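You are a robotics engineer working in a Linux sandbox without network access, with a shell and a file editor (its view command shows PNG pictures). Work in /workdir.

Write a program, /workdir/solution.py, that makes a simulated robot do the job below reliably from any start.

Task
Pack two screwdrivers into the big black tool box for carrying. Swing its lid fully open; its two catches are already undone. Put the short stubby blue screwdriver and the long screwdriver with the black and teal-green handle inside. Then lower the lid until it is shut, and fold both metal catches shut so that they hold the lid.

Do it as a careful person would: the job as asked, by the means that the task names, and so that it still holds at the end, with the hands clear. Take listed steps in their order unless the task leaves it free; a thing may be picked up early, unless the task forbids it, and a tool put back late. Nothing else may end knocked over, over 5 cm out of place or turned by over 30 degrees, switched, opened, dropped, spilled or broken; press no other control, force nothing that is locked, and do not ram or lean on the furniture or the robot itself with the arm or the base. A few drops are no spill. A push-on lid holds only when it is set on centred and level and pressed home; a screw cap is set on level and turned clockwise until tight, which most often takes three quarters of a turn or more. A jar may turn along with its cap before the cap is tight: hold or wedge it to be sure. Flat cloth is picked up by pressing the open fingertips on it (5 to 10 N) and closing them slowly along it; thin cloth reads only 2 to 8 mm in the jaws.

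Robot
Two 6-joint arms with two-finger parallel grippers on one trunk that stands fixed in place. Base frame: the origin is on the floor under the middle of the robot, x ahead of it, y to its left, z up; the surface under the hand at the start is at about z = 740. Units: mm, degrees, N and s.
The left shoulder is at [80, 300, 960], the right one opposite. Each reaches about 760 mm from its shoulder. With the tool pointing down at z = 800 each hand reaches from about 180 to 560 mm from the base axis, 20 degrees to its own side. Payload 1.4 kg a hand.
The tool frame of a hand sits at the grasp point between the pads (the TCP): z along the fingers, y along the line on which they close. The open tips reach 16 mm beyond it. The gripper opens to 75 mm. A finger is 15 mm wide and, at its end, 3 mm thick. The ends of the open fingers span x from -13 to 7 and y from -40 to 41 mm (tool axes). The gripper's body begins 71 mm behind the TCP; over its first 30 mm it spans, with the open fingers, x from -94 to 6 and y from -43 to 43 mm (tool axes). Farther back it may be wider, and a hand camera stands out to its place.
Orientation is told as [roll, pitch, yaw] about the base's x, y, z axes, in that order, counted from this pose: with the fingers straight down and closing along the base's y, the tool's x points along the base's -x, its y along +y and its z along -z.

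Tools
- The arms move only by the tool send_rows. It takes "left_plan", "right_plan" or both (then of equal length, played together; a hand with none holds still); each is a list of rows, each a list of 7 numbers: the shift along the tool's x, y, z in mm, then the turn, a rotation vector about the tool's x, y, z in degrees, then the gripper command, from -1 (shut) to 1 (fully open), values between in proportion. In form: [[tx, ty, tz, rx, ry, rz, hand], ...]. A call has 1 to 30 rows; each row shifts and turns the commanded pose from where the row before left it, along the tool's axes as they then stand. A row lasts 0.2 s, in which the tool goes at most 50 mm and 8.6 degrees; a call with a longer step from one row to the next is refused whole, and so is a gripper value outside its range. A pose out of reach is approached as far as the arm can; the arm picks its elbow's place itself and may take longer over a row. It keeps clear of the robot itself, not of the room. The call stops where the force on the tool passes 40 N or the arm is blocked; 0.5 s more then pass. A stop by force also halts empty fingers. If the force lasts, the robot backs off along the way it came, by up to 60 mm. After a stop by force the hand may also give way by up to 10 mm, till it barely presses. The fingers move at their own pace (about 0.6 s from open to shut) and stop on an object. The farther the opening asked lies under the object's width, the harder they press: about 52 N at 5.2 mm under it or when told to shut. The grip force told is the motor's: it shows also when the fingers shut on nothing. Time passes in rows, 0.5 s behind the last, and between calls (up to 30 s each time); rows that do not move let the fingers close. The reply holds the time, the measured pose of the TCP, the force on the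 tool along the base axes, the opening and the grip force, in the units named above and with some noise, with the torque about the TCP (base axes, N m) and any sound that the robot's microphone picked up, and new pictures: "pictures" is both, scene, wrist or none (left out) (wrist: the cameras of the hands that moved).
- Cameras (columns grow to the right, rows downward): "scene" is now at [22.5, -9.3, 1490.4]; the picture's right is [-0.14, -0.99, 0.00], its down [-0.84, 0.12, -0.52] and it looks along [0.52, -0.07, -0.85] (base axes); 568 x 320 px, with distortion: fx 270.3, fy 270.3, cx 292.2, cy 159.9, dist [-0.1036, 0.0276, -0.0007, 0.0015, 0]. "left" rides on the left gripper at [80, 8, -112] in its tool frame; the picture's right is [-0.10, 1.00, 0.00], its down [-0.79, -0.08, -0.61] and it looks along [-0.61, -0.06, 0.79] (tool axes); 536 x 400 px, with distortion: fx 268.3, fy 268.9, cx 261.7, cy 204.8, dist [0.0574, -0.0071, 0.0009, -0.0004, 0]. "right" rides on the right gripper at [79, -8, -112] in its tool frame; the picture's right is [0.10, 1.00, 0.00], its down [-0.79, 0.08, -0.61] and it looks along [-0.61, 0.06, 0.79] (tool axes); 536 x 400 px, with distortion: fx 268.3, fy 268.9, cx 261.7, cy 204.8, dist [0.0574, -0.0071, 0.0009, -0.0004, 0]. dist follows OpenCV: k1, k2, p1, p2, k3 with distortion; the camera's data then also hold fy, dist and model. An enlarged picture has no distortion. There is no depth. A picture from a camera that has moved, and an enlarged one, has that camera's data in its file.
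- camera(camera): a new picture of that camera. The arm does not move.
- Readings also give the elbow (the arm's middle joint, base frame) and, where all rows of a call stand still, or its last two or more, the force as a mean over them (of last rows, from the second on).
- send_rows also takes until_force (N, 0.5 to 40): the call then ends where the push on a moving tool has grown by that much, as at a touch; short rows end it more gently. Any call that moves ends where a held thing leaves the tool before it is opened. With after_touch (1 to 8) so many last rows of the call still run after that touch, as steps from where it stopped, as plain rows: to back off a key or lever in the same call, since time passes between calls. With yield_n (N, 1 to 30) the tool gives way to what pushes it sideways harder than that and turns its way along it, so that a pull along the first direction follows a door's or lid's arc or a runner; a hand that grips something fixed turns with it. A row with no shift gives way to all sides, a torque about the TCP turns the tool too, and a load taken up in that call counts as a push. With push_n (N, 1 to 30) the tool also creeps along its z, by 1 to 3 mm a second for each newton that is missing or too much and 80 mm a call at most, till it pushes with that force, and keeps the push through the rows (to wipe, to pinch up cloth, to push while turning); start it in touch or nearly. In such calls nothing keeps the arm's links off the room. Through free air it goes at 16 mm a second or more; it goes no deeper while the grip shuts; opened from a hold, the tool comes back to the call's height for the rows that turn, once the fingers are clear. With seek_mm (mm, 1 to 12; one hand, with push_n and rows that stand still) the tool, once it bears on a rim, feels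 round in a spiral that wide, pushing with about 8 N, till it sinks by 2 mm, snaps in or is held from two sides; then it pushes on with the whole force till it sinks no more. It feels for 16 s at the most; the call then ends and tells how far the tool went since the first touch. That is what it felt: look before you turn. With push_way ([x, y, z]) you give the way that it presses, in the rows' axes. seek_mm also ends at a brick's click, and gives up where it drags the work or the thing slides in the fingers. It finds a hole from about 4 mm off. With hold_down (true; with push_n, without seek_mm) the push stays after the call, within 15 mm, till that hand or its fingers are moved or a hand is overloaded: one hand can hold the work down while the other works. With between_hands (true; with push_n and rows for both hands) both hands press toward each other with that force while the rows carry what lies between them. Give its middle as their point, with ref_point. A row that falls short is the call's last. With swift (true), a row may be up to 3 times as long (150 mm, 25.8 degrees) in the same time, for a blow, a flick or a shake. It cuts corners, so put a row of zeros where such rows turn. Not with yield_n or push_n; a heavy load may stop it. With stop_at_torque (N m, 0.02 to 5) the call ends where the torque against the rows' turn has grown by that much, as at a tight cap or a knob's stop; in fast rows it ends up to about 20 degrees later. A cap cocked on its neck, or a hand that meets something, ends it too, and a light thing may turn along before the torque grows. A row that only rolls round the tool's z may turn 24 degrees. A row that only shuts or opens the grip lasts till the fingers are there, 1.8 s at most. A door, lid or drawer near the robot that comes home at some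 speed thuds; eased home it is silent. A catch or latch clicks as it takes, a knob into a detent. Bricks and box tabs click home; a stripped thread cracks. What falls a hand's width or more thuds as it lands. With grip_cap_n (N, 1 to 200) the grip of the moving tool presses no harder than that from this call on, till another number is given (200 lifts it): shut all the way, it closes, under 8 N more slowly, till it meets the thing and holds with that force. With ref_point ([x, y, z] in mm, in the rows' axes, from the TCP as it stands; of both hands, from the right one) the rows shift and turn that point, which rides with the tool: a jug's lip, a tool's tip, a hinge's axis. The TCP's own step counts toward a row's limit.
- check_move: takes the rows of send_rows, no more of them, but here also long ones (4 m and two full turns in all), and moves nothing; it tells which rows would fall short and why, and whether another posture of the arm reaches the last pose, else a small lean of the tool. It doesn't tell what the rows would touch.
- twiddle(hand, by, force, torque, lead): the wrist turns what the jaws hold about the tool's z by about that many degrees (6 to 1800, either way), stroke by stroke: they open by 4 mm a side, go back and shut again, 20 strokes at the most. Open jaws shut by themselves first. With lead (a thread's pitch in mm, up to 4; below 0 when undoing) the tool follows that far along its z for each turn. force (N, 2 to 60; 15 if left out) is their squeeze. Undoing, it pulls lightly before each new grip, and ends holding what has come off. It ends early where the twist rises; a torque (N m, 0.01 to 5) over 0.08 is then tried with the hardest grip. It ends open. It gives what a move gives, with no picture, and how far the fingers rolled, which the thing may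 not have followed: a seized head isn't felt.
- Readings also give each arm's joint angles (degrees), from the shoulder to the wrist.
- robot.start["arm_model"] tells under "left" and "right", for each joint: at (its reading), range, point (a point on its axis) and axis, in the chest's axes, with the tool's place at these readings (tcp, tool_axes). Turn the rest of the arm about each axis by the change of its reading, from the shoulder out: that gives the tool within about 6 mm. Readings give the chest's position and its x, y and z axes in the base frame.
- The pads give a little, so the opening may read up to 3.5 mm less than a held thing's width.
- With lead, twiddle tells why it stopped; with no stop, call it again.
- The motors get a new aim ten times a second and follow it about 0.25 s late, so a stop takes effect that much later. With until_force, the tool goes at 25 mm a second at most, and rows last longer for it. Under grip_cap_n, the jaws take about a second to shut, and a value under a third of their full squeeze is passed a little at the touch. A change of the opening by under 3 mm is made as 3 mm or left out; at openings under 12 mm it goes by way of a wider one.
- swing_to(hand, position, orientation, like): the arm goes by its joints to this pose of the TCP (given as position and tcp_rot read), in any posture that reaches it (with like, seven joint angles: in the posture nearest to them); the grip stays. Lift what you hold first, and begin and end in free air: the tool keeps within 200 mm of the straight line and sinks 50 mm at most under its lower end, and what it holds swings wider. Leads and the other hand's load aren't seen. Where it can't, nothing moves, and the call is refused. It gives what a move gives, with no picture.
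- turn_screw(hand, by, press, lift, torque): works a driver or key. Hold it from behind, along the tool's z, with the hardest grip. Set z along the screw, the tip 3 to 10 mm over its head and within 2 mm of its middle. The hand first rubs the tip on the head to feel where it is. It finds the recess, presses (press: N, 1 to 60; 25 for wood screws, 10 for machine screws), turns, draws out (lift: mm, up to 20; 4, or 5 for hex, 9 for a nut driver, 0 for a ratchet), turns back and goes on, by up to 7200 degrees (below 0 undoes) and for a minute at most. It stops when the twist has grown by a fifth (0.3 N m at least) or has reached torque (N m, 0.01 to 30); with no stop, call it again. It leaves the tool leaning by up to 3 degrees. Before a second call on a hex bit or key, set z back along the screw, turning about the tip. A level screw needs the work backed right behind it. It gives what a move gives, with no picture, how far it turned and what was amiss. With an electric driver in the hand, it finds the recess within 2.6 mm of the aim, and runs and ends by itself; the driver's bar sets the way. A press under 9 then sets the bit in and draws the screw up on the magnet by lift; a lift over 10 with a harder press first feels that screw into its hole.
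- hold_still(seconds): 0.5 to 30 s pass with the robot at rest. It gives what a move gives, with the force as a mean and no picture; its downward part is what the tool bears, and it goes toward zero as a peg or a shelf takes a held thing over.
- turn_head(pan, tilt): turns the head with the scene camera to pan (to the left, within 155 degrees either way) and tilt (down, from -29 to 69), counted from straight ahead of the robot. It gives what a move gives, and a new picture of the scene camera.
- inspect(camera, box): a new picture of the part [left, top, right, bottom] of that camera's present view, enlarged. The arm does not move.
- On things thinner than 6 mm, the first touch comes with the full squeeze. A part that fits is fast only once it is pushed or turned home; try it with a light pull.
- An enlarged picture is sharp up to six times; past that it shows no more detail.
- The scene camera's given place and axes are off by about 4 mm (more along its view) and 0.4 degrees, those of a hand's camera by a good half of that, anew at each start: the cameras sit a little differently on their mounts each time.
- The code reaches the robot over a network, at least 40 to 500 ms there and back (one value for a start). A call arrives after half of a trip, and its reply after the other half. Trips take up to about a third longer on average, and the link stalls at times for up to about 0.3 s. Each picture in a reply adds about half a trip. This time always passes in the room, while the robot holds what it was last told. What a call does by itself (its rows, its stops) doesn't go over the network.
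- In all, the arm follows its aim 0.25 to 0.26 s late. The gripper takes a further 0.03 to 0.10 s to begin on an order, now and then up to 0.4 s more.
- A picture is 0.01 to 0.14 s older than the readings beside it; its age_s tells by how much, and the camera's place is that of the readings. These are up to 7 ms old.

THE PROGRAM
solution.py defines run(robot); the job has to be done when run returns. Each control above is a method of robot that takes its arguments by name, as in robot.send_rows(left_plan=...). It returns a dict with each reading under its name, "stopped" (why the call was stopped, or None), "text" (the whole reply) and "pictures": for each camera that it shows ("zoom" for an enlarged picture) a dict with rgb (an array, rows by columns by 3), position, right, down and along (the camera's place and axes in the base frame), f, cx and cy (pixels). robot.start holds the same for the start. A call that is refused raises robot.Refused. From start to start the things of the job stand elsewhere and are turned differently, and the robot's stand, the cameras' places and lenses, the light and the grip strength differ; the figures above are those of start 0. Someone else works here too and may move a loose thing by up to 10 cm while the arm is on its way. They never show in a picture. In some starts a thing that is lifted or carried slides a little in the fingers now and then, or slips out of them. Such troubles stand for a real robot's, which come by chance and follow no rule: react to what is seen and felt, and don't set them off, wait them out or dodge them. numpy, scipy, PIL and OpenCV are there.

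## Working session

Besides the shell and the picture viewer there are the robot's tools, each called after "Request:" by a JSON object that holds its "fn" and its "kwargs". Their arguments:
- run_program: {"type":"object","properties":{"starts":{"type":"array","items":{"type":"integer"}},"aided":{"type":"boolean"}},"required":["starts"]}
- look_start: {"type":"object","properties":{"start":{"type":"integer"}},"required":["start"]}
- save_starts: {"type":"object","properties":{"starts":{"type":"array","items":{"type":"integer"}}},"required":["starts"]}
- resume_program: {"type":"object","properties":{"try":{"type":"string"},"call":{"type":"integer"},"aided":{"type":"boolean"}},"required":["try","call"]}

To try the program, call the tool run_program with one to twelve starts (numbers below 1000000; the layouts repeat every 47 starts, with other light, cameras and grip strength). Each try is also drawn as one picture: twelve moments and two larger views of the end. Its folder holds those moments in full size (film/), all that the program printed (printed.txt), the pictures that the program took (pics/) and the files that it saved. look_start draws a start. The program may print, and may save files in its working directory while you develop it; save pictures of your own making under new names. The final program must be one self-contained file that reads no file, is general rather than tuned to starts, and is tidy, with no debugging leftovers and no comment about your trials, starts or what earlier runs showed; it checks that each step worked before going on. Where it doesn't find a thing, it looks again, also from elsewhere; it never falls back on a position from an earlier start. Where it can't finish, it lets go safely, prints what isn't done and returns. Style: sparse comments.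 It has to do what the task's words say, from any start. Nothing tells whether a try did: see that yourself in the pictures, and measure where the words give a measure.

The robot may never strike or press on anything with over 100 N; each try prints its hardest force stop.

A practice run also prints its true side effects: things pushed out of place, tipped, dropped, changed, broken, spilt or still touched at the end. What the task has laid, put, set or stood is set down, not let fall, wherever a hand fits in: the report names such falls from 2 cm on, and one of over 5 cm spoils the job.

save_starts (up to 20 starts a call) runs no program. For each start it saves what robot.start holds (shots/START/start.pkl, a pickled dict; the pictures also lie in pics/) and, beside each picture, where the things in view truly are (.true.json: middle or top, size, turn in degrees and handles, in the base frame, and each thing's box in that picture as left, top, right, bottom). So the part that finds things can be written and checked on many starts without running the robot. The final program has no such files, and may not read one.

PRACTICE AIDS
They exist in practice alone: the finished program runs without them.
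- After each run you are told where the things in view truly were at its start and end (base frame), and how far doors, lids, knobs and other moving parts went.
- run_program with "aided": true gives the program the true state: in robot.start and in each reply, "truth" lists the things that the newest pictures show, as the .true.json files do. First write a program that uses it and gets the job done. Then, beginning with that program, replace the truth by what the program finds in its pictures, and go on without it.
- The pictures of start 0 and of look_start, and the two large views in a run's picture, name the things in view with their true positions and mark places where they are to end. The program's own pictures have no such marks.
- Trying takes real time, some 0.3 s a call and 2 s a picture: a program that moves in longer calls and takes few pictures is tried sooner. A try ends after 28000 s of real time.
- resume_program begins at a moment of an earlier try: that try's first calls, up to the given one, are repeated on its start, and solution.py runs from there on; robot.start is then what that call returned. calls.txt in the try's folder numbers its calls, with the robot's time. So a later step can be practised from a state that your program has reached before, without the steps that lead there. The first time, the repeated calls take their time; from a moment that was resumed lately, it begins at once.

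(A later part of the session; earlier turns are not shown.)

```bash
cd /workdir && ls && wc -l src/*.py && cat mk.sh && cat src/a_base.py src/b_model.py
```

```text
be.py
cat1.py
catch.pkl
dbg.py
deveyes.py
devtrace.py
ed.py
edit1.py
edit2.py
edit3.py
hi.sh
lg.sh
lib0.py
lib1.py
m.png
m2.png
mk.sh
mont.py
off.py
ov.py
p1.py
p10.py
p11.py
p12.py
p2.py
p3.py
p4.py
p5.py
p6.py
p7.py
p8.py
p9.py
pb.py
pb2.py
pics
q1.py
q2.py
q3.py
q4.py
q5.py
q6.py
q7.py
q8.py
q9.py
res.sh
runs
sh.py
shots
sm.sh
solution.py
sq.py
src
src_bak1
src_bak2
start0
stiff.py
t1.py
t10.py
t11.py
t2.py
t3.py
t4.py
t5.py
t6.py
t7.py
t8.py
t9.py
tab.py
v
wm.py
x.py
xbase.py
   65 src/a_base.py
  257 src/b_model.py
  168 src/c_arm.py
  207 src/d_plan.py
  345 src/e_eyes.py
  465 src/f_job.py
 1507 total
#!/bin/bash
cd /workdir; cat src/[a-d]*.py devtrace.py src/e_eyes.py src/f_job.py "$@" > solution.py
"""Packs two screwdrivers into the tool box, shuts its lid and folds its catches."""
from contextlib import suppress

import cv2
import numpy as np
from scipy.spatial.transform import Rotation

TABLE = 740.0
UP = np.array([0.0, 0.0, 1.0])
DOWN = np.diag([-1.0, 1.0, -1.0])


class Trouble(Exception):
    pass


def unit(v):
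    v = np.asarray(v, float)
    return v / np.linalg.norm(v, axis=-1, keepdims=True)


def norm(v):
    return float(np.linalg.norm(v))


def turn(axis, degrees):
    t, cross = np.radians(degrees)[..., None, None], np.cross(np.eye(3), axis)
    return np.eye(3) + np.sin(t) * cross + (1 - np.cos(t)) * (cross @ cross)


def rotvec(R):
    return Rotation.from_matrix(R).as_rotvec(degrees=True)


def from_rotvec(v):
    return Rotation.from_rotvec(v, degrees=True).as_matrix()


def heading(degrees):
    t = np.radians(degrees)
    return np.stack([np.cos(t), np.sin(t), np.zeros_like(t)], -1)


def posed(yaw, pitch, roll):
    """Frames whose x has this heading and climb, rolled about it."""
    return turn(UP, yaw) @ turn([0, -1, 0], pitch) @ turn([1, 0, 0], roll)


def straddle(yaw, tilt, lean):
    """Tool frames closing across a level line, tilted to point along it and leaned about it."""
    return posed(yaw, 0, lean) @ posed(0, tilt, 0) @ DOWN


def search(cost, *ranges, samples=3000, rounds=8):
    """The values within the ranges that cost least, and that cost. cost takes one array per range."""
    low, high = np.array(ranges, float).T
    rng = np.random.default_rng(0)
    values, best, least = low + (high - low) * rng.random((samples, len(low))), np.zeros((0, len(low))), []
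    for k in range(rounds):
        least = np.r_[least, cost(*values.T)]
        order = np.argsort(least)[:max(30 - 3 * k, 6)]
        best, least = np.r_[best, values][order], least[order]
        values = best[rng.integers(len(best), size=400)]
        values = np.clip(values + rng.normal(size=values.shape) * (high - low) * 0.12 * 0.65 ** k, low, high)
    return best[0], least[0]

# ---------------------------------------------------------------- shapes

class Block:
    """An oriented box-shaped obstacle."""

    def __init__(self, name, origin, axes, low, high):
        low, high = np.array(low, float), np.array(high, float)
        self.name, self.axes, self.half = name, axes, (high - low) / 2
        self.centre = origin + axes @ ((low + high) / 2)

    def distance(self, points):
        d = np.abs((points - self.centre) @ self.axes) - self.half
        out = np.maximum(d, 0)
        return np.sqrt(np.einsum("...i,...i", out, out)) + np.minimum(d.max(-1), 0)


class Box:
    """The tool box. Its coordinates: along it away from the robot, toward its catches, up."""
    HALF_LENGTH, HALF_WIDTH, RIM, TOP, FLOOR, WALL = 200.0, 100.0, 123.0, 160.0, 4.0, 4.0
    HINGE = np.array([0.0, -102.0, 124.0])
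    BAR, BAR_HALF = 185.0, 65.0
    OPEN, LID_WEIGHT = 105.0, 5.3
    CATCHES, CATCH_HALF, CATCH_FACE, CATCH_OPEN = (-110.0, 110.0), 20.0, 113.0, 60.0
    CATCH_PIVOT = np.array([0.0, 101.0, 89.0])

    def __init__(self, x, y, yaw, side, lid=0.0):
        self.x, self.y, self.yaw, self.side, self.lid = x, y, yaw, side, lid
        self.origin = np.array([x, y, TABLE])
        self.along = heading(yaw)
        self.front = side * heading(yaw + 90)
        self.axes = np.c_[self.along, self.front, UP]

    def with_lid(self, lid):
        return Box(self.x, self.y, self.yaw, self.side, lid)

    def shifted(self, shift):
        return Box(self.x + shift[0], self.y + shift[1], self.yaw, self.side, self.lid)

    def holds(self, point):
        return bool((np.abs(self.local(point))[:2] < [self.HALF_LENGTH, self.HALF_WIDTH]).all())

    def at(self, local):
        return self.origin + np.asarray(local, float) @ self.axes.T

    def local(self, points):
        return (np.asarray(points, float) - self.origin) @ self.axes

    def hinged(self, pivot, angle):
        R = turn([1, 0, 0], angle)
        return self.at(pivot - R @ pivot), self.axes @ R

    def on_lid(self, local, lid=None):
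        origin, axes = self.hinged(self.HINGE, self.lid if lid is None else lid)
        return origin + np.asarray(local, float) @ axes.T

    def lifting_force(self, lid):
        """A force on the bar that bears the lid's weight and drags the box little."""
        around = np.radians(31 + lid)
        along = self.LID_WEIGHT * 0.86 * np.cos(np.radians(12 + lid))
        out = 0.7 * along * np.sin(2 * around)
        c, s = np.cos(around), np.sin(around)
        return self.axes @ [0, out * c - along * s, out * s + along * c]

    def solids(self):
        a, b = self.HALF_LENGTH, self.HALF_WIDTH
        return [Block("lid", *self.hinged(self.HINGE, self.lid), [-a, -b, self.RIM], [a, b, self.TOP]),
                Block("body", self.origin, self.axes, [-a, -b, 0], [a, b, self.RIM])]

    def fittings(self, catches=(CATCH_OPEN, CATCH_OPEN)):
        b, rim, lid = self.HALF_WIDTH, self.RIM, self.hinged(self.HINGE, self.lid)
        parts = [Block("bar", *lid, [-self.BAR_HALF - 7, -7, self.TOP], [self.BAR_HALF + 7, 7, self.BAR + 7]),
                 Block("lip", *lid, [-40, b, rim], [40, b + 18, rim + 10])]
        for k, (u, angle) in enumerate(zip(self.CATCHES, catches)):
            parts.append(Block(f"catch{k}", *self.hinged(self.CATCH_PIVOT, -angle),
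                               [u - self.CATCH_HALF, 99, 86], [u + self.CATCH_HALF, 114, 146]))
        return parts

    def blocks(self, catches=(CATCH_OPEN, CATCH_OPEN)):
        a, b, w, rim = self.HALF_LENGTH, self.HALF_WIDTH, self.WALL + 1, self.RIM
        walls = [([-a, b - w, 0], [a, b, rim]), ([-a, -b - 4, 0], [a, w - b, rim]),
                 ([-a, -b, 0], [w - a, b, rim]), ([a - w, -b, 0], [a, b, rim])]
        body = [Block("body", self.origin, self.axes, *wall) for wall in walls]
        return self.solids()[:1] + body + self.fittings(catches)


class Driver:
    """A screwdriver. Its outline is (place along it from the middle of its handle, radius)."""

    def __init__(self, origin, axes):
        self.origin, self.axes = np.asarray(origin, float), axes
        self.yaw = np.degrees(np.arctan2(axes[1, 0], axes[0, 0]))

    @classmethod
    def balls(cls, origin, axes):
        place, radius = np.array(cls.OUTLINE, float).T
        centres = origin[..., None, :] + place[:, None] * axes[..., None, :, 0]
        return np.concatenate([centres, np.broadcast_to(radius[:, None], centres.shape[:-1] + (1,))], -1)

    def shifted(self, shift):
        return type(self)(self.origin + shift, self.axes)

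    def hold(self, p, R):
        """A hand's pose in this screwdriver's frame."""
        return self.axes.T @ (p - self.origin), self.axes.T @ R

    def beads(self):
        """Its shape as a close row of balls."""
        place, radius = np.array(self.OUTLINE, float).T
        along = np.arange(place[0], place[-1] + 4, 8)
        return np.c_[self.origin + along[:, None] * self.axes[:, 0], np.interp(along, place, radius)]

    def footprint(self):
        """Balls that cover it, and the fingertips that come down beside it."""
        tips = self.origin + np.array([(0, side * 22) for side in (-1, 1)]) @ self.axes[:, :2].T
        return np.r_[self.beads(), np.c_[tips, [6, 6]]]

    def block(self, half):
        return Block("driver", self.origin, self.axes, [self.ENDS[0], -half, -half], [self.ENDS[1], half, half])


class Stubby(Driver):
    NAME = "stubby screwdriver"
    ENDS, RADIUS = (-24.0, 24.0), 15.0
    OUTLINE = [(-11, 15), (0, 15), (11, 14), (35, 4), (53, 3)]
    PROFILE = [(-19, 14), (-12, 16), (8, 16), (19, 13)]
    BAND, SHAFT, HUE, LIKENESS = (-10.0, 16.0), (32.0, 54.0), (-0.11, 0.13), 0.55
    GRASPS, SKEW, PITCH, TURN = (0.0,), 28.0, (-30.0, 40.0), 60.0


class Long(Driver):
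    NAME = "long screwdriver"
    ENDS, RADIUS = (-67.0, 78.0), 16.0
    OUTLINE = [(-53, 15), (-30, 16), (0, 16), (30, 14), (63, 17), (105, 4), (140, 4), (175, 4), (204, 3)]
    PROFILE = [(-62, 13), (-45, 16), (-10, 16), (25, 13), (45, 13), (62, 17), (73, 16)]
    BAND, SHAFT, HUE, LIKENESS = (22.0, 52.0), (95.0, 200.0), (-0.3, -0.03), 0.3
    GRASPS, SKEW, PITCH, TURN = (0.0, -36.0, 32.0), 4.0, (-5.0, 5.0), 40.0


def hand_balls(opening):
    """The hand as balls (x, y, z, radius) in the tool frame; the first 12 are the fingertips."""
    tips = [(x, 2, z, 2) for x, z in [(4, 13), (-9, 13), (4, 0), (-14, 0)]] + [(2, 4, -13, 4), (-23, 4, -13, 4)]
    shanks = [(-1, 7, -28, 7), (-18, 7, -28, 7), (-35, 6, -28, 6), (-3, 10, -45, 10), (-25, 10, -45, 10),
              (-48, 10, -47, 10)] + [(x, 16, -68, 14) for x in (-7, -32, -57, -82)]
    fingers = [(x, s * (opening / 2 + y), z, r) for x, y, z, r in tips + shanks for s in (-1, 1)]
    body = [(x, y, -86, 16) for x in (-8, -32, -56, -80) for y in (-31, 0, 31)]
    body += [(0, y, -77, 6) for y in (-37, 0, 37)]
    motor = [(-44, 0, -115, 31), (-44, 0, -140, 31), (-82, 0, -110, 19)]
    camera = [(x, 0, -123, 12) for x in (0, 20, 40, 60)] + [(86, 0, -121, 24)]
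    return np.array(fingers + body + motor + camera, float)


TIPS, FINGERS = 12, 32


class Kinematics:
    """Closed-form model of one arm; works on stacks of poses."""
    STIFFNESS = np.array([80.0, 80.0, 80.0, 10.0, 12.0, 12.0])
    FRICTION = np.array([0.2, 0.7, 0.5, 0.3, 0.4, 0.3])
    DROOP = 9.0 * UP  # the hand hangs this much lower than its motors tell
    CAMERA = hand_balls(0)[-1]

    def __init__(self, start, side):
        model = start["arm_model"][side]
        chest = np.array(start["chest position"])
        point, axis, at = np.array(model["point"]), np.array(model["axis"]), model["at"]
        self.base = chest + [point[0][0], point[0][1], point[1][2]] - self.DROOP
        self.offset = norm(point[1][:2] - point[0][:2])
        self.upper, self.fore = norm(point[3] - point[1]), norm(point[4] - point[3])
        bend = np.degrees(np.arccos(unit(point[3] - point[1]) @ unit(point[4] - point[3])))
        self.straight = at[3] - bend
        wrist = point[6] + axis[6] * ((point[5] - point[6]) @ axis[6])
        self.link = norm(wrist - point[4])
        self.wrist = np.array(model["tool_axes"]) @ (wrist - model["tcp"])
        limits = np.array(model["range"], float)[[0, 1, 3, 4, 5, 6]]
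        limits[0] = -90, 90
        limits[2, 0] = self.straight
        limits[4] -= limits[4].mean()
        self.low, self.high = limits.T
        self.mount = [Block("stand", self.base, np.eye(3), [-200, -780, -900], [100, 780, -105]),
                      Block("shoulder", self.base, np.eye(3), [-200, -50, -900], [42, 50, 45])]

    def inverse(self, p, R):
        """Joint angles, and the room in degrees to the nearest limit (negative if out of reach)."""
        w = p + R @ self.wrist - self.base
        pan = np.degrees(np.arctan2(w[..., 1], w[..., 0]))
        M = turn(UP, -pan) @ R @ DOWN
        pitch = np.arctan2(M[..., 0, 2], M[..., 2, 2])
        yaw = -np.arcsin(np.clip(M[..., 1, 2], -1, 1))
        roll = -np.arctan2(M[..., 1, 0], M[..., 1, 1])
        r = np.hypot(w[..., 0], w[..., 1]) - self.offset + self.link * np.sin(pitch)
        h = w[..., 2] + self.link * np.cos(pitch)
        c = (r * r + h * h - self.upper ** 2 - self.fore ** 2) / (2 * self.upper * self.fore)
        bend = np.arccos(np.clip(c, -1, 1))
        lift = np.arctan2(r, h) - np.arctan2(self.fore * np.sin(bend), self.upper + self.fore * np.cos(bend))
        lift, elbow = np.degrees(lift), np.degrees(bend) + self.straight
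        q = np.stack([pan, lift, elbow, 180 + np.degrees(pitch) - lift - elbow,
                      np.degrees(yaw), np.degrees(roll)], -1)
        return q, self.room(q, (p, R)) - 200 * np.maximum(c - 1, 0)

    def room(self, q, pose=None):
        """Degrees to the nearest limit; the robot's own body counts as a limit for the hand's camera."""
        room = np.minimum(q - self.low, self.high - q)
        room[..., 2] = np.minimum(room[..., 2], 0.01 * (q[..., 2] - self.straight) ** 2)
        room[..., 4] -= 18
        p, R = pose or self.forward(q)[:2]
        clear = np.min([block.distance(p + R @ self.CAMERA[:3]) for block in self.mount], 0) - self.CAMERA[3]
        return np.minimum(room.min(-1), clear / 2)

    def forward(self, q):
        """The tool's place and axes, and balls (x, y, z, radius) that cover the links."""
        pan, lift, elbow, pitch, yaw, roll = np.moveaxis(np.asarray(q, float), -1, 0)
        out = heading(pan)

        def way(degrees):
            t = np.radians(degrees)[..., None]
            return out * np.sin(t) + UP * np.cos(t)

        total = lift + elbow + pitch
        shoulder = self.base + self.offset * out
        joint3 = shoulder + self.upper * way(lift)
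        joint4 = joint3 + self.fore * way(lift + elbow - self.straight)
        wrist = joint4 + self.link * way(total)
        R = turn(UP, pan) @ turn([0, 1, 0], total - 180) @ turn([1, 0, 0], yaw) @ DOWN @ turn(UP, roll)
        back, lateral = way(total - 90), heading(pan + 90)
        links = [(wrist, 36), (wrist + 40 * back, 36), (wrist - 25 * back, 30), ((wrist + joint4) / 2, 40),
                 (joint4 + 15 * lateral, 34), (joint4 - 15 * lateral, 34), ((shoulder + joint3) / 2, 45)]
        links += [(joint4 + t * (joint3 - joint4), 38 + 14 * t) for t in (0.15, 0.3, 0.5, 0.75, 1)]
        balls = np.stack([np.concatenate([c, np.full(c.shape[:-1] + (1,), r)], -1) for c, r in links], -2)
        return wrist - R @ self.wrist, R, balls

    def give(self, q, point, force):
        """How far the soft joints yield, standing at q, when a tool point presses with this force."""
        p, R, _ = self.forward(q[..., None, :] + np.r_[np.zeros((1, 6)), 0.01 * np.eye(6)])
        places = (p + R @ point) / 1000
        torque = ((places[..., 1:, :] - places[..., :1, :]) * force[..., None, :]).sum(-1) / np.radians(0.01)
        return np.degrees(torque / self.STIFFNESS)

    def command(self, q):
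        return self.forward(np.clip(q, self.low + [1, 1, 10, 1, 1, 1], self.high - 1))[:2]

    def balls(self, q, shape):
        p, R, links = self.forward(q)
        centres = p[..., None, :] + shape[:, :3] @ np.swapaxes(R, -1, -2)
        radii = np.broadcast_to(shape[:, 3:], centres.shape[:-1] + (1,))
        return np.concatenate([np.concatenate([centres, radii], -1), links], -2)


def gaps(balls, blocks, spare=None):
    """Least distance of the balls to the blocks; spare names blocks that the first so many may touch."""
    least = np.full(balls.shape[:-2], 1e3)
    for block in blocks:
        part = balls[..., (spare or {}).get(block.name, 0):, :]
        if part.shape[-2]:
            least = np.minimum(least, (block.distance(part[..., :3]) - part[..., 3]).min(-1))
    return least
```

```bash
cd /workdir && cat src/c_arm.py src/d_plan.py
```

```text
# ---------------------------------------------------------------- motion

LEVER = np.radians([550, 550, 400, 280, 220, 130])


def joint_line(a, b, step):
    return np.linspace(a, b, 2 + int(norm((b - a) * LEVER) / step))


def find_path(kin, start, goal, free):
    """A path through joint space from two trees grown toward each other, then shortened."""
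    def clear(a, b):
        return free(joint_line(a, b, 12)).all()

    if clear(start, goal):
        return [start, goal]
    rng = np.random.default_rng(0)
    trees = [[[start]], [[goal]]]

    def grow(tree, toward, most):
        branch = min(tree, key=lambda path: norm((path[-1] - toward) * LEVER))
        line = joint_line(branch[-1], toward, 12)[1:]
        good = np.append(free(line[:most]), False).argmin()
        if good:
            tree.append(branch + [line[good - 1]])
        return good, good == len(line)

    for k in range(1500):
        mine, other = trees[k % 2], trees[1 - k % 2]
        sample = start + rng.random() * (goal - start) + rng.normal(size=6) * [12, 25, 30, 30, 20, 30]
        if grow(mine, np.clip(sample, kin.low, kin.high), 12)[0] and grow(other, mine[-1][-1], None)[1]:
            path = trees[0][-1] + trees[1][-1][::-1]
            break
    else:
        return None
    for _ in range(2):
        points = np.concatenate([joint_line(a, b, 40) for a, b in zip(path, path[1:])])
        path, i = [points[0]], 0
        while i < len(points) - 1:
            i = next((j for j in range(len(points) - 1, i + 1, -1) if clear(points[i], points[j])), i + 1)
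            path.append(points[i])
        path = path[::-1]
    return path


class Arm:
    def __init__(self, robot, side):
        self.robot, self.side = robot, side
        self.kin = Kinematics(robot.start, side)
        self.opening, self.load, self.clicks = 75.0, np.zeros((0, 4)), 0
        self.read(robot.start)
        self.aim = self.p, self.R

    def read(self, reply):
        self.reply = reply
        self.p = np.array(reply[self.side + "_position"], float) - self.kin.DROOP
        self.R = Rotation.from_euler("xyz", reply[self.side + "_tcp_rot"], degrees=True).as_matrix() @ DOWN
        self.width = reply[self.side + "_grip_width"]
        self.q = self.kin.inverse(self.p, self.R)[0]

    def shape(self):
        return np.concatenate([hand_balls(self.width), self.load])

    def rows(self, poses, openings, step, spin):
        """Rows that take the command through the poses, each with the pose that it leads to."""
        rows, (p, R) = [], self.aim
        for (p1, R1), opening in zip(poses, openings):
            shift, twist = p1 - p, rotvec(R.T @ R1)
            n = max(1, int(np.ceil(max(norm(shift) / step, norm(twist) / spin))))
            for _ in range(n):
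                row = [*map(float, R.T @ shift / n), *map(float, twist / n), float(opening / 37.5 - 1)]
                p, R = p + shift / n, R @ from_rotvec(twist / n)
                rows.append((row, (p, R)))
        return rows

    def send(self, rows, **options):
        """Sends the rows and notes where they leave the command. Tells whether all of them ran."""
        reply = self.robot.send_rows(**{self.side + "_plan": [row for row, _ in rows]}, pictures="none", **options)
        self.read(reply)
        self.clicks += "click" in reply["text"]
        short = "out of reach" in reply["text"]
        self.aim = (self.p, self.R) if reply["stopped"] or short else rows[-1][1]
        trace(self, rows[-1][1])  # DEV
        if short:
            self.anchor()
        return not (reply["stopped"] or short)

    def anchor(self):
        """Makes the robot's command the measured pose again."""
        position, orientation, like = (self.reply[self.side + name]
                                       for name in ("_position", "_tcp_rot", "_joint angles"))
        with suppress(self.robot.Refused):
            self.robot.swing_to(hand=self.side, position=position, orientation=orientation, like=like)

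    def play(self, poses, step=30.0, spin=6.0, openings=None, **options):
        openings = openings or [self.opening] * len(poses)
        rows, self.opening = self.rows(poses, openings, step, spin), openings[-1]
        return all(self.send(rows[i:i + 30], **options) for i in range(0, len(rows), 30))

    def set_opening(self, opening, **options):
        for _ in range(3):
            if self.play([self.aim] * 5, openings=[opening] * 5, **options):
                break

    def relax(self):
        """Takes the command back to where the hand is, so that it stops pressing."""
        self.play([(self.p, self.R)], step=6)

    def follow(self, q, step, spin, forces=np.zeros(3)):
        """Goes through joint angles, each commanded a little beyond to make up for friction and load."""
        lead = self.kin.FRICTION * np.tanh((q - np.r_[[self.q], [self.q], q][:-2]) / 0.2)
        lead += self.kin.give(q, np.zeros(3), np.array(forces))
        poses = list(zip(*self.kin.command(q + lead)))
        for _ in range(4):
            if self.play(poses + poses[-1:], step, spin):
                return
            if self.reply["stopped"] and not (self.opening and "left the tool" in self.reply["stopped"]):
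                break
            away = np.linalg.norm((q - self.q) * LEVER, axis=1)
            if away[-1] < 15:
                return
            passed = min(away.argmin() + 1, len(q) - 1)
            q, poses = q[passed:], poses[passed:]
        raise Trouble(f"the {self.side} arm was stopped on its way")

    def glide(self, poses, **options):
        """Goes through the poses, about one a row."""
        self.follow(self.kin.inverse(*map(np.array, zip(*poses)))[0], 30.0, 6.0, **options)

    def line(self, p, R=None, step=12.0):
        twist = np.zeros(3) if R is None else rotvec(R @ self.R.T)
        n = 1 + int(max(norm(p - self.p) / step, norm(twist) / 4))
        self.glide([(self.p + (p - self.p) * t, from_rotvec(twist * t) @ self.R) for t in np.arange(1, n + 1) / n])

    def settle(self, p, R, within=4.0, tries=2):
        """Pushes the command on until the soft joints rest at the pose."""
        goal, friction = self.kin.inverse(p, R)[0], self.kin.FRICTION
        for _ in range(tries):
            if norm(p - self.p) < within and norm(rotvec(R @ self.R.T)) < within:
                break
            miss, lead = goal - self.q, self.kin.inverse(*self.aim)[0] - self.q
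            way = np.sign(miss)
            lead = np.where(np.abs(miss) > 0.12, way * np.clip(lead * way, friction, 3 * friction), lead)
            self.play([self.kin.command(goal + lead)] * 2)

    def travel(self, p, R, blocks, margin=22.0):
        goal, room = self.kin.inverse(p, R)
        if room < -2:
            raise Trouble(f"the {self.side} arm does not reach")
        start, shape = np.clip(self.q, self.kin.low + 0.5, self.kin.high - 0.5), self.shape()
        ends = np.array([start, goal])
        end_room = self.kin.room(ends) - 0.5
        end_gaps = [gaps(self.kin.balls(ends, shape), [block]) - 1 for block in blocks]

        def free(q):
            away = np.linalg.norm((q[:, None] - ends) * LEVER, axis=-1)
            balls = self.kin.balls(q, shape)
            good = self.kin.room(q) > np.minimum(6, (end_room + 0.02 * away).min(1))
            for block, end_gap in zip(blocks, end_gaps):
                good &= gaps(balls, [block]) > np.minimum(margin, (end_gap + 0.05 * away).min(1))
            return good

        path = find_path(self.kin, start, goal, free)
        if path is None:
            raise Trouble(f"no clear way for the {self.side} arm")
        q = np.concatenate([np.r_[joint_line(a, b, 30)[1:], [b]] for a, b in zip(path, path[1:])])
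        self.follow(q, 40.0, 7.0)


# ---------------------------------------------------------------- choosing poses

def slab(height):
    return Block("table", np.zeros(3), np.eye(3), [150, -1000, 0], [1300, 1000, TABLE + height])


def shortfall(gap, want=20.0):
    return np.maximum(want - gap, 0) ** 2 / want


def strain(kin, poses, opening, blocks, spare=None):
    """A cost that grows as stacks of poses near the joints' limits or come close to the blocks."""
    solved = [kin.inverse(p, R) for p, R in poses]
    room = np.min([room for _, room in solved], 0)
    cost = shortfall(room, 10) + 10 * np.maximum(2 - room, 0) + 500.0 * (room < -5)
    near = room >= -5
    balls = kin.balls(np.array([q[near] for q, _ in solved]), hand_balls(opening))
    for name in sorted({block.name for block in blocks}):
        cost[near] += shortfall(gaps(balls, [block for block in blocks if block.name == name], spare).min(0))
    return cost


def lowest(R, balls):
    return (R[..., 2, :] @ balls[:, :3].T - balls[:, 3]).min(-1)


class Rest:
    """Where a hand waits, clear of the lid's swing."""

    def __init__(self, kin, box, wall):
        blocks = [block for lid in (0.0, 55.0, box.OPEN) for block in box.with_lid(lid).blocks()]

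        def cost(*values):
            x, out, tilt = self.values = values
            q, room = kin.inverse(*self.pose(kin))
            balls = kin.balls(q, hand_balls(75))
            return (shortfall(room, 15) + shortfall(gaps(balls, blocks), 70) + shortfall(gaps(balls, [wall]), 30)
                    + 0.01 * np.abs(x - 300) + 0.02 * np.abs(out - 20) + 0.01 * np.abs(tilt - 10))

        self.values, self.cost = search(cost, (210, 340), (-70, 110), (-15, 20), samples=300, rounds=4)

    def pose(self, kin):
        x, out, tilt = self.values
        y = kin.base[1] + np.sign(kin.base[1]) * out
        return np.stack(np.broadcast_arrays(x, y, TABLE + 210), -1), straddle(0, tilt, 0)


class Lookout:
    """From where a hand's camera has a clear view of a spot."""
    CAMERA = np.array([80.0, 0.0, -112.0])

    def __init__(self, kin, spot, blocks):
        def cost(*values):
            yaw, tilt, lean, distance = self.values = values
            p, R = self.pose(spot)
            sight = spot + np.linspace(0.1, 1, 20)[:, None, None] * (p + R @ self.CAMERA - spot)
            clear = np.min([block.distance(sight) for block in blocks], (0, 1))
            return (strain(kin, [(p, R)], 75, blocks + [slab(70)]) + shortfall(clear, 30)
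                    + 0.002 * ((tilt - 20) ** 2 + lean ** 2) + 0.0005 * yaw ** 2 + 0.001 * (distance - 160) ** 2)

        self.values, self.cost = search(cost, (-50, 70), (0, 55), (-35, 35), (130, 230), samples=500, rounds=5)

    def pose(self, spot):
        yaw, tilt, lean, distance = self.values
        R = straddle(yaw, tilt, lean)
        return spot - np.asarray(distance)[..., None] * R[..., 2], R


class BarGrip:
    """How a hand holds the lid's carrying bar all along the lid's swing."""
    OPENING, HOVER = 44.0, 55.0

    def __init__(self, kin, box, fixed):
        def cost(*values):
            place, _, first, last = self.values = values
            total = 0.015 * np.abs(place) + 0.004 * first ** 2 + 0.004 * (last - box.OPEN) ** 2
            for lid in (0.0, 25.0, 50.0, 75.0, box.OPEN):
                p, R, hover = self.pose(box, lid)
                at_rest = lid in (0, box.OPEN)
                total = total + strain(kin, [(p, R), (hover, R)][:1 + at_rest], self.OPENING if at_rest else 14,
                                       box.with_lid(lid).blocks() + fixed + [slab(55)],
                                       {"bar": FINGERS, "lid": FINGERS})
            return total

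        self.values, self.cost = search(cost, (-46, 30), (10, 58), (-20, 42), (45, 115), samples=1000, rounds=6)

    def pose(self, box, lid):
        place, tilt, first, last = self.values
        p = box.on_lid(np.stack(np.broadcast_arrays(place, 0.0, box.BAR - 2), -1), lid)
        lean = box.side * (first + (last - first) * lid / box.OPEN)
        return p, straddle(box.yaw, tilt, lean), p - self.HOVER * straddle(box.yaw, 25, lean)[..., 2]

    def widest(self, box):
        """How far the jaws can stand open at the bar without a fingertip meeting the lid."""
        p, R, _ = self.pose(box, box.lid)
        return next((opening for opening in (62.0, 56.0, 50.0)
                     if box.solids()[0].distance(p + hand_balls(opening)[:TIPS, :3] @ R.T).min() > 2), self.OPENING)


class Pick:
    """How a hand takes a lying screwdriver, and from where it comes."""
    OPENING, HOVER, TILTS = 54.0, 65.0, (0, 9, 18, 28, 37, 45)
    CRAMPED, HOPELESS = 22.0, 150.0

    def __init__(self, kin, driver, tilt, grasp, blocks):
        self.tilt, self.grasp = tilt, grasp
        self.back = 180.0 * (np.cos(np.radians(driver.yaw - 15)) < -0.2)

        def cost(*values):
            skew, lean, _ = self.values = values
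            p, R, hover = self.pose(driver)
            return (0.008 * skew ** 2 + 0.015 * lean ** 2 + 0.1 * max(18 - tilt, 0) + 0.1 * max(grasp, 0)
                    + strain(kin, [(p, R), (hover, R)], self.OPENING, blocks + [slab(18)], {"table": FINGERS}))

        self.values, self.cost = search(cost, (-driver.SKEW, driver.SKEW), (-25, 25), (0, 2), samples=400, rounds=4)

    def pose(self, driver):
        skew, lean, steep = self.values
        R = straddle(driver.yaw + self.back + skew, self.tilt, lean)
        rise = 2 - driver.RADIUS - lowest(R, hand_balls(30)[:TIPS])
        p = driver.origin + self.grasp * driver.axes[:, 0] + np.multiply.outer(rise, UP)
        return p, R, p + self.HOVER * unit(np.multiply.outer(steep, UP) - R[..., 2])


class Put:
    """How a held screwdriver is laid on the box's floor. hold is the hand's pose in its frame."""
    OPENING = 42.0

    def __init__(self, kin, box, kind, hold, blocks):
        self.kind, self.hold, self.lateral = kind, hold, unit(np.cross(box.origin - kin.base, UP))
        back, ground, spare = 180.0 * (hold[1][0, 0] > 0), [slab(-4)], {"table": FINGERS}

        def cost(*values):
            self.values = values
            origin, _ = self.laid(box)
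            poses = self.way(box, (0, 0.25, 0.6, 1))
            load = np.array([kind.balls(p - R @ (hold[0] @ hold[1]), R @ hold[1].T) for p, R in poses])
            fall = origin[:, 2] - (TABLE + box.FLOOR + kind.RADIUS)
            outside = np.maximum(np.abs(box.local(origin)[:, :2]) - [180, 80], 0).sum(1)
            return (0.6 * strain(kin, poses[:1], self.OPENING, blocks + ground, spare)
                    + strain(kin, poses[1:], self.OPENING, blocks) + shortfall(gaps(load, blocks).min(0))
                    + 0.03 * fall ** 2 + 0.001 * (values[2] ** 2 + values[6] ** 2) + 20 * outside)

        self.values, self.cost = search(cost, (back - kind.TURN, back + kind.TURN), kind.PITCH, (-45, 45),
                                        (-175, 50), (-70, 70), (-40, 80), (0, 35), samples=5000, rounds=10)

    def laid(self, box):
        """The screwdriver's origin and axes as it meets the floor."""
        yaw, pitch, roll, along, across = self.values[:5]
        axes = posed(box.yaw + yaw, pitch, roll)
        low = np.minimum(lowest(axes, self.kind.balls(np.zeros(3), np.eye(3))),
                         (axes @ self.hold[0])[..., 2] + lowest(axes @ self.hold[1], hand_balls(30)[:TIPS]))
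        return box.at(np.stack([along, across, box.FLOOR - low], -1)), axes

    def way(self, box, shares):
        """The hand's poses from the floor (0) to above the rim (1), where it may tilt more to reach."""
        (origin, axes), (retreat, rear) = self.laid(box), self.values[5:]
        p, R = origin + axes @ self.hold[0], axes @ self.hold[1]
        rise = (box.RIM + 22) * UP - np.multiply.outer(retreat, box.along)
        return [(p + t * rise, turn(self.lateral, t * rear) @ R) for t in shares]


class Pinch:
    """How a hand folds a catch up with shut fingers, then squeezes it home against the lid's top."""
    OPENING, CLEAR = 75.0, 15.0
    EASY, STRAINED = 2.0, 14.0
    FOLD = [(176, 90), (142, 84), (129, 98), (120, 111), (114, 119), (140, 150)]

    def __init__(self, kin, box, k, blocks):
        self.k = k
        spare = {"lid": FINGERS, "body": TIPS, f"catch{k}": FINGERS}

        def cost(*values):
            slope, tilt, skew, shift = self.values = values
            p, R, hover = self.pose(box)
            fold = [(place, R) for place in self.fold(box)[::2]]
            return (strain(kin, [(p, R), (hover, R)], self.OPENING, blocks, spare)
                    + 0.5 * strain(kin, fold, 0, blocks, spare)
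                    + 0.01 * (slope - 38) ** 2 + 0.001 * tilt ** 2 + 0.015 * skew ** 2 + 0.03 * (shift + 10) ** 2)

        self.values, self.cost = search(cost, (28, 48), (-20, 58), (-22, 22), (-18, -6), samples=1000, rounds=6)

    def axes(self, box):
        slope, tilt, skew, _ = self.values
        return posed(box.yaw, 0, -box.side * slope) @ straddle(skew, tilt, 0)

    def tips(self, box, opening):
        """The fingertips' corners that meet the lid and the catch, in the tool frame."""
        return [np.array([7.0, way * box.side * opening / 2, 16.0]) for way in (-1, 1)]

    def pose(self, box):
        R = self.axes(box)
        on_lid, on_catch = (R @ tip @ box.axes for tip in self.tips(box, self.OPENING))
        p = box.at(np.stack([Box.CATCHES[self.k] + self.values[3] - on_catch[..., 0],
                             Box.CATCH_FACE + self.CLEAR - on_catch[..., 1], Box.TOP - on_lid[..., 2]], -1))
        return p, R, p + 32 * UP + 16 * box.front

    def fold(self, box):
        tip = self.axes(box) @ self.tips(box, 0)[0]
        along = Box.CATCHES[self.k] + self.values[3]
        return [box.at(np.stack(np.broadcast_arrays(along, *point), -1)) - tip for point in self.FOLD]

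    def opening_at(self, box, height):
        """The opening at which the outer fingertip has slid up the catch to this height."""
        return (Box.TOP - height) / abs(self.axes(box)[2, 1])
```

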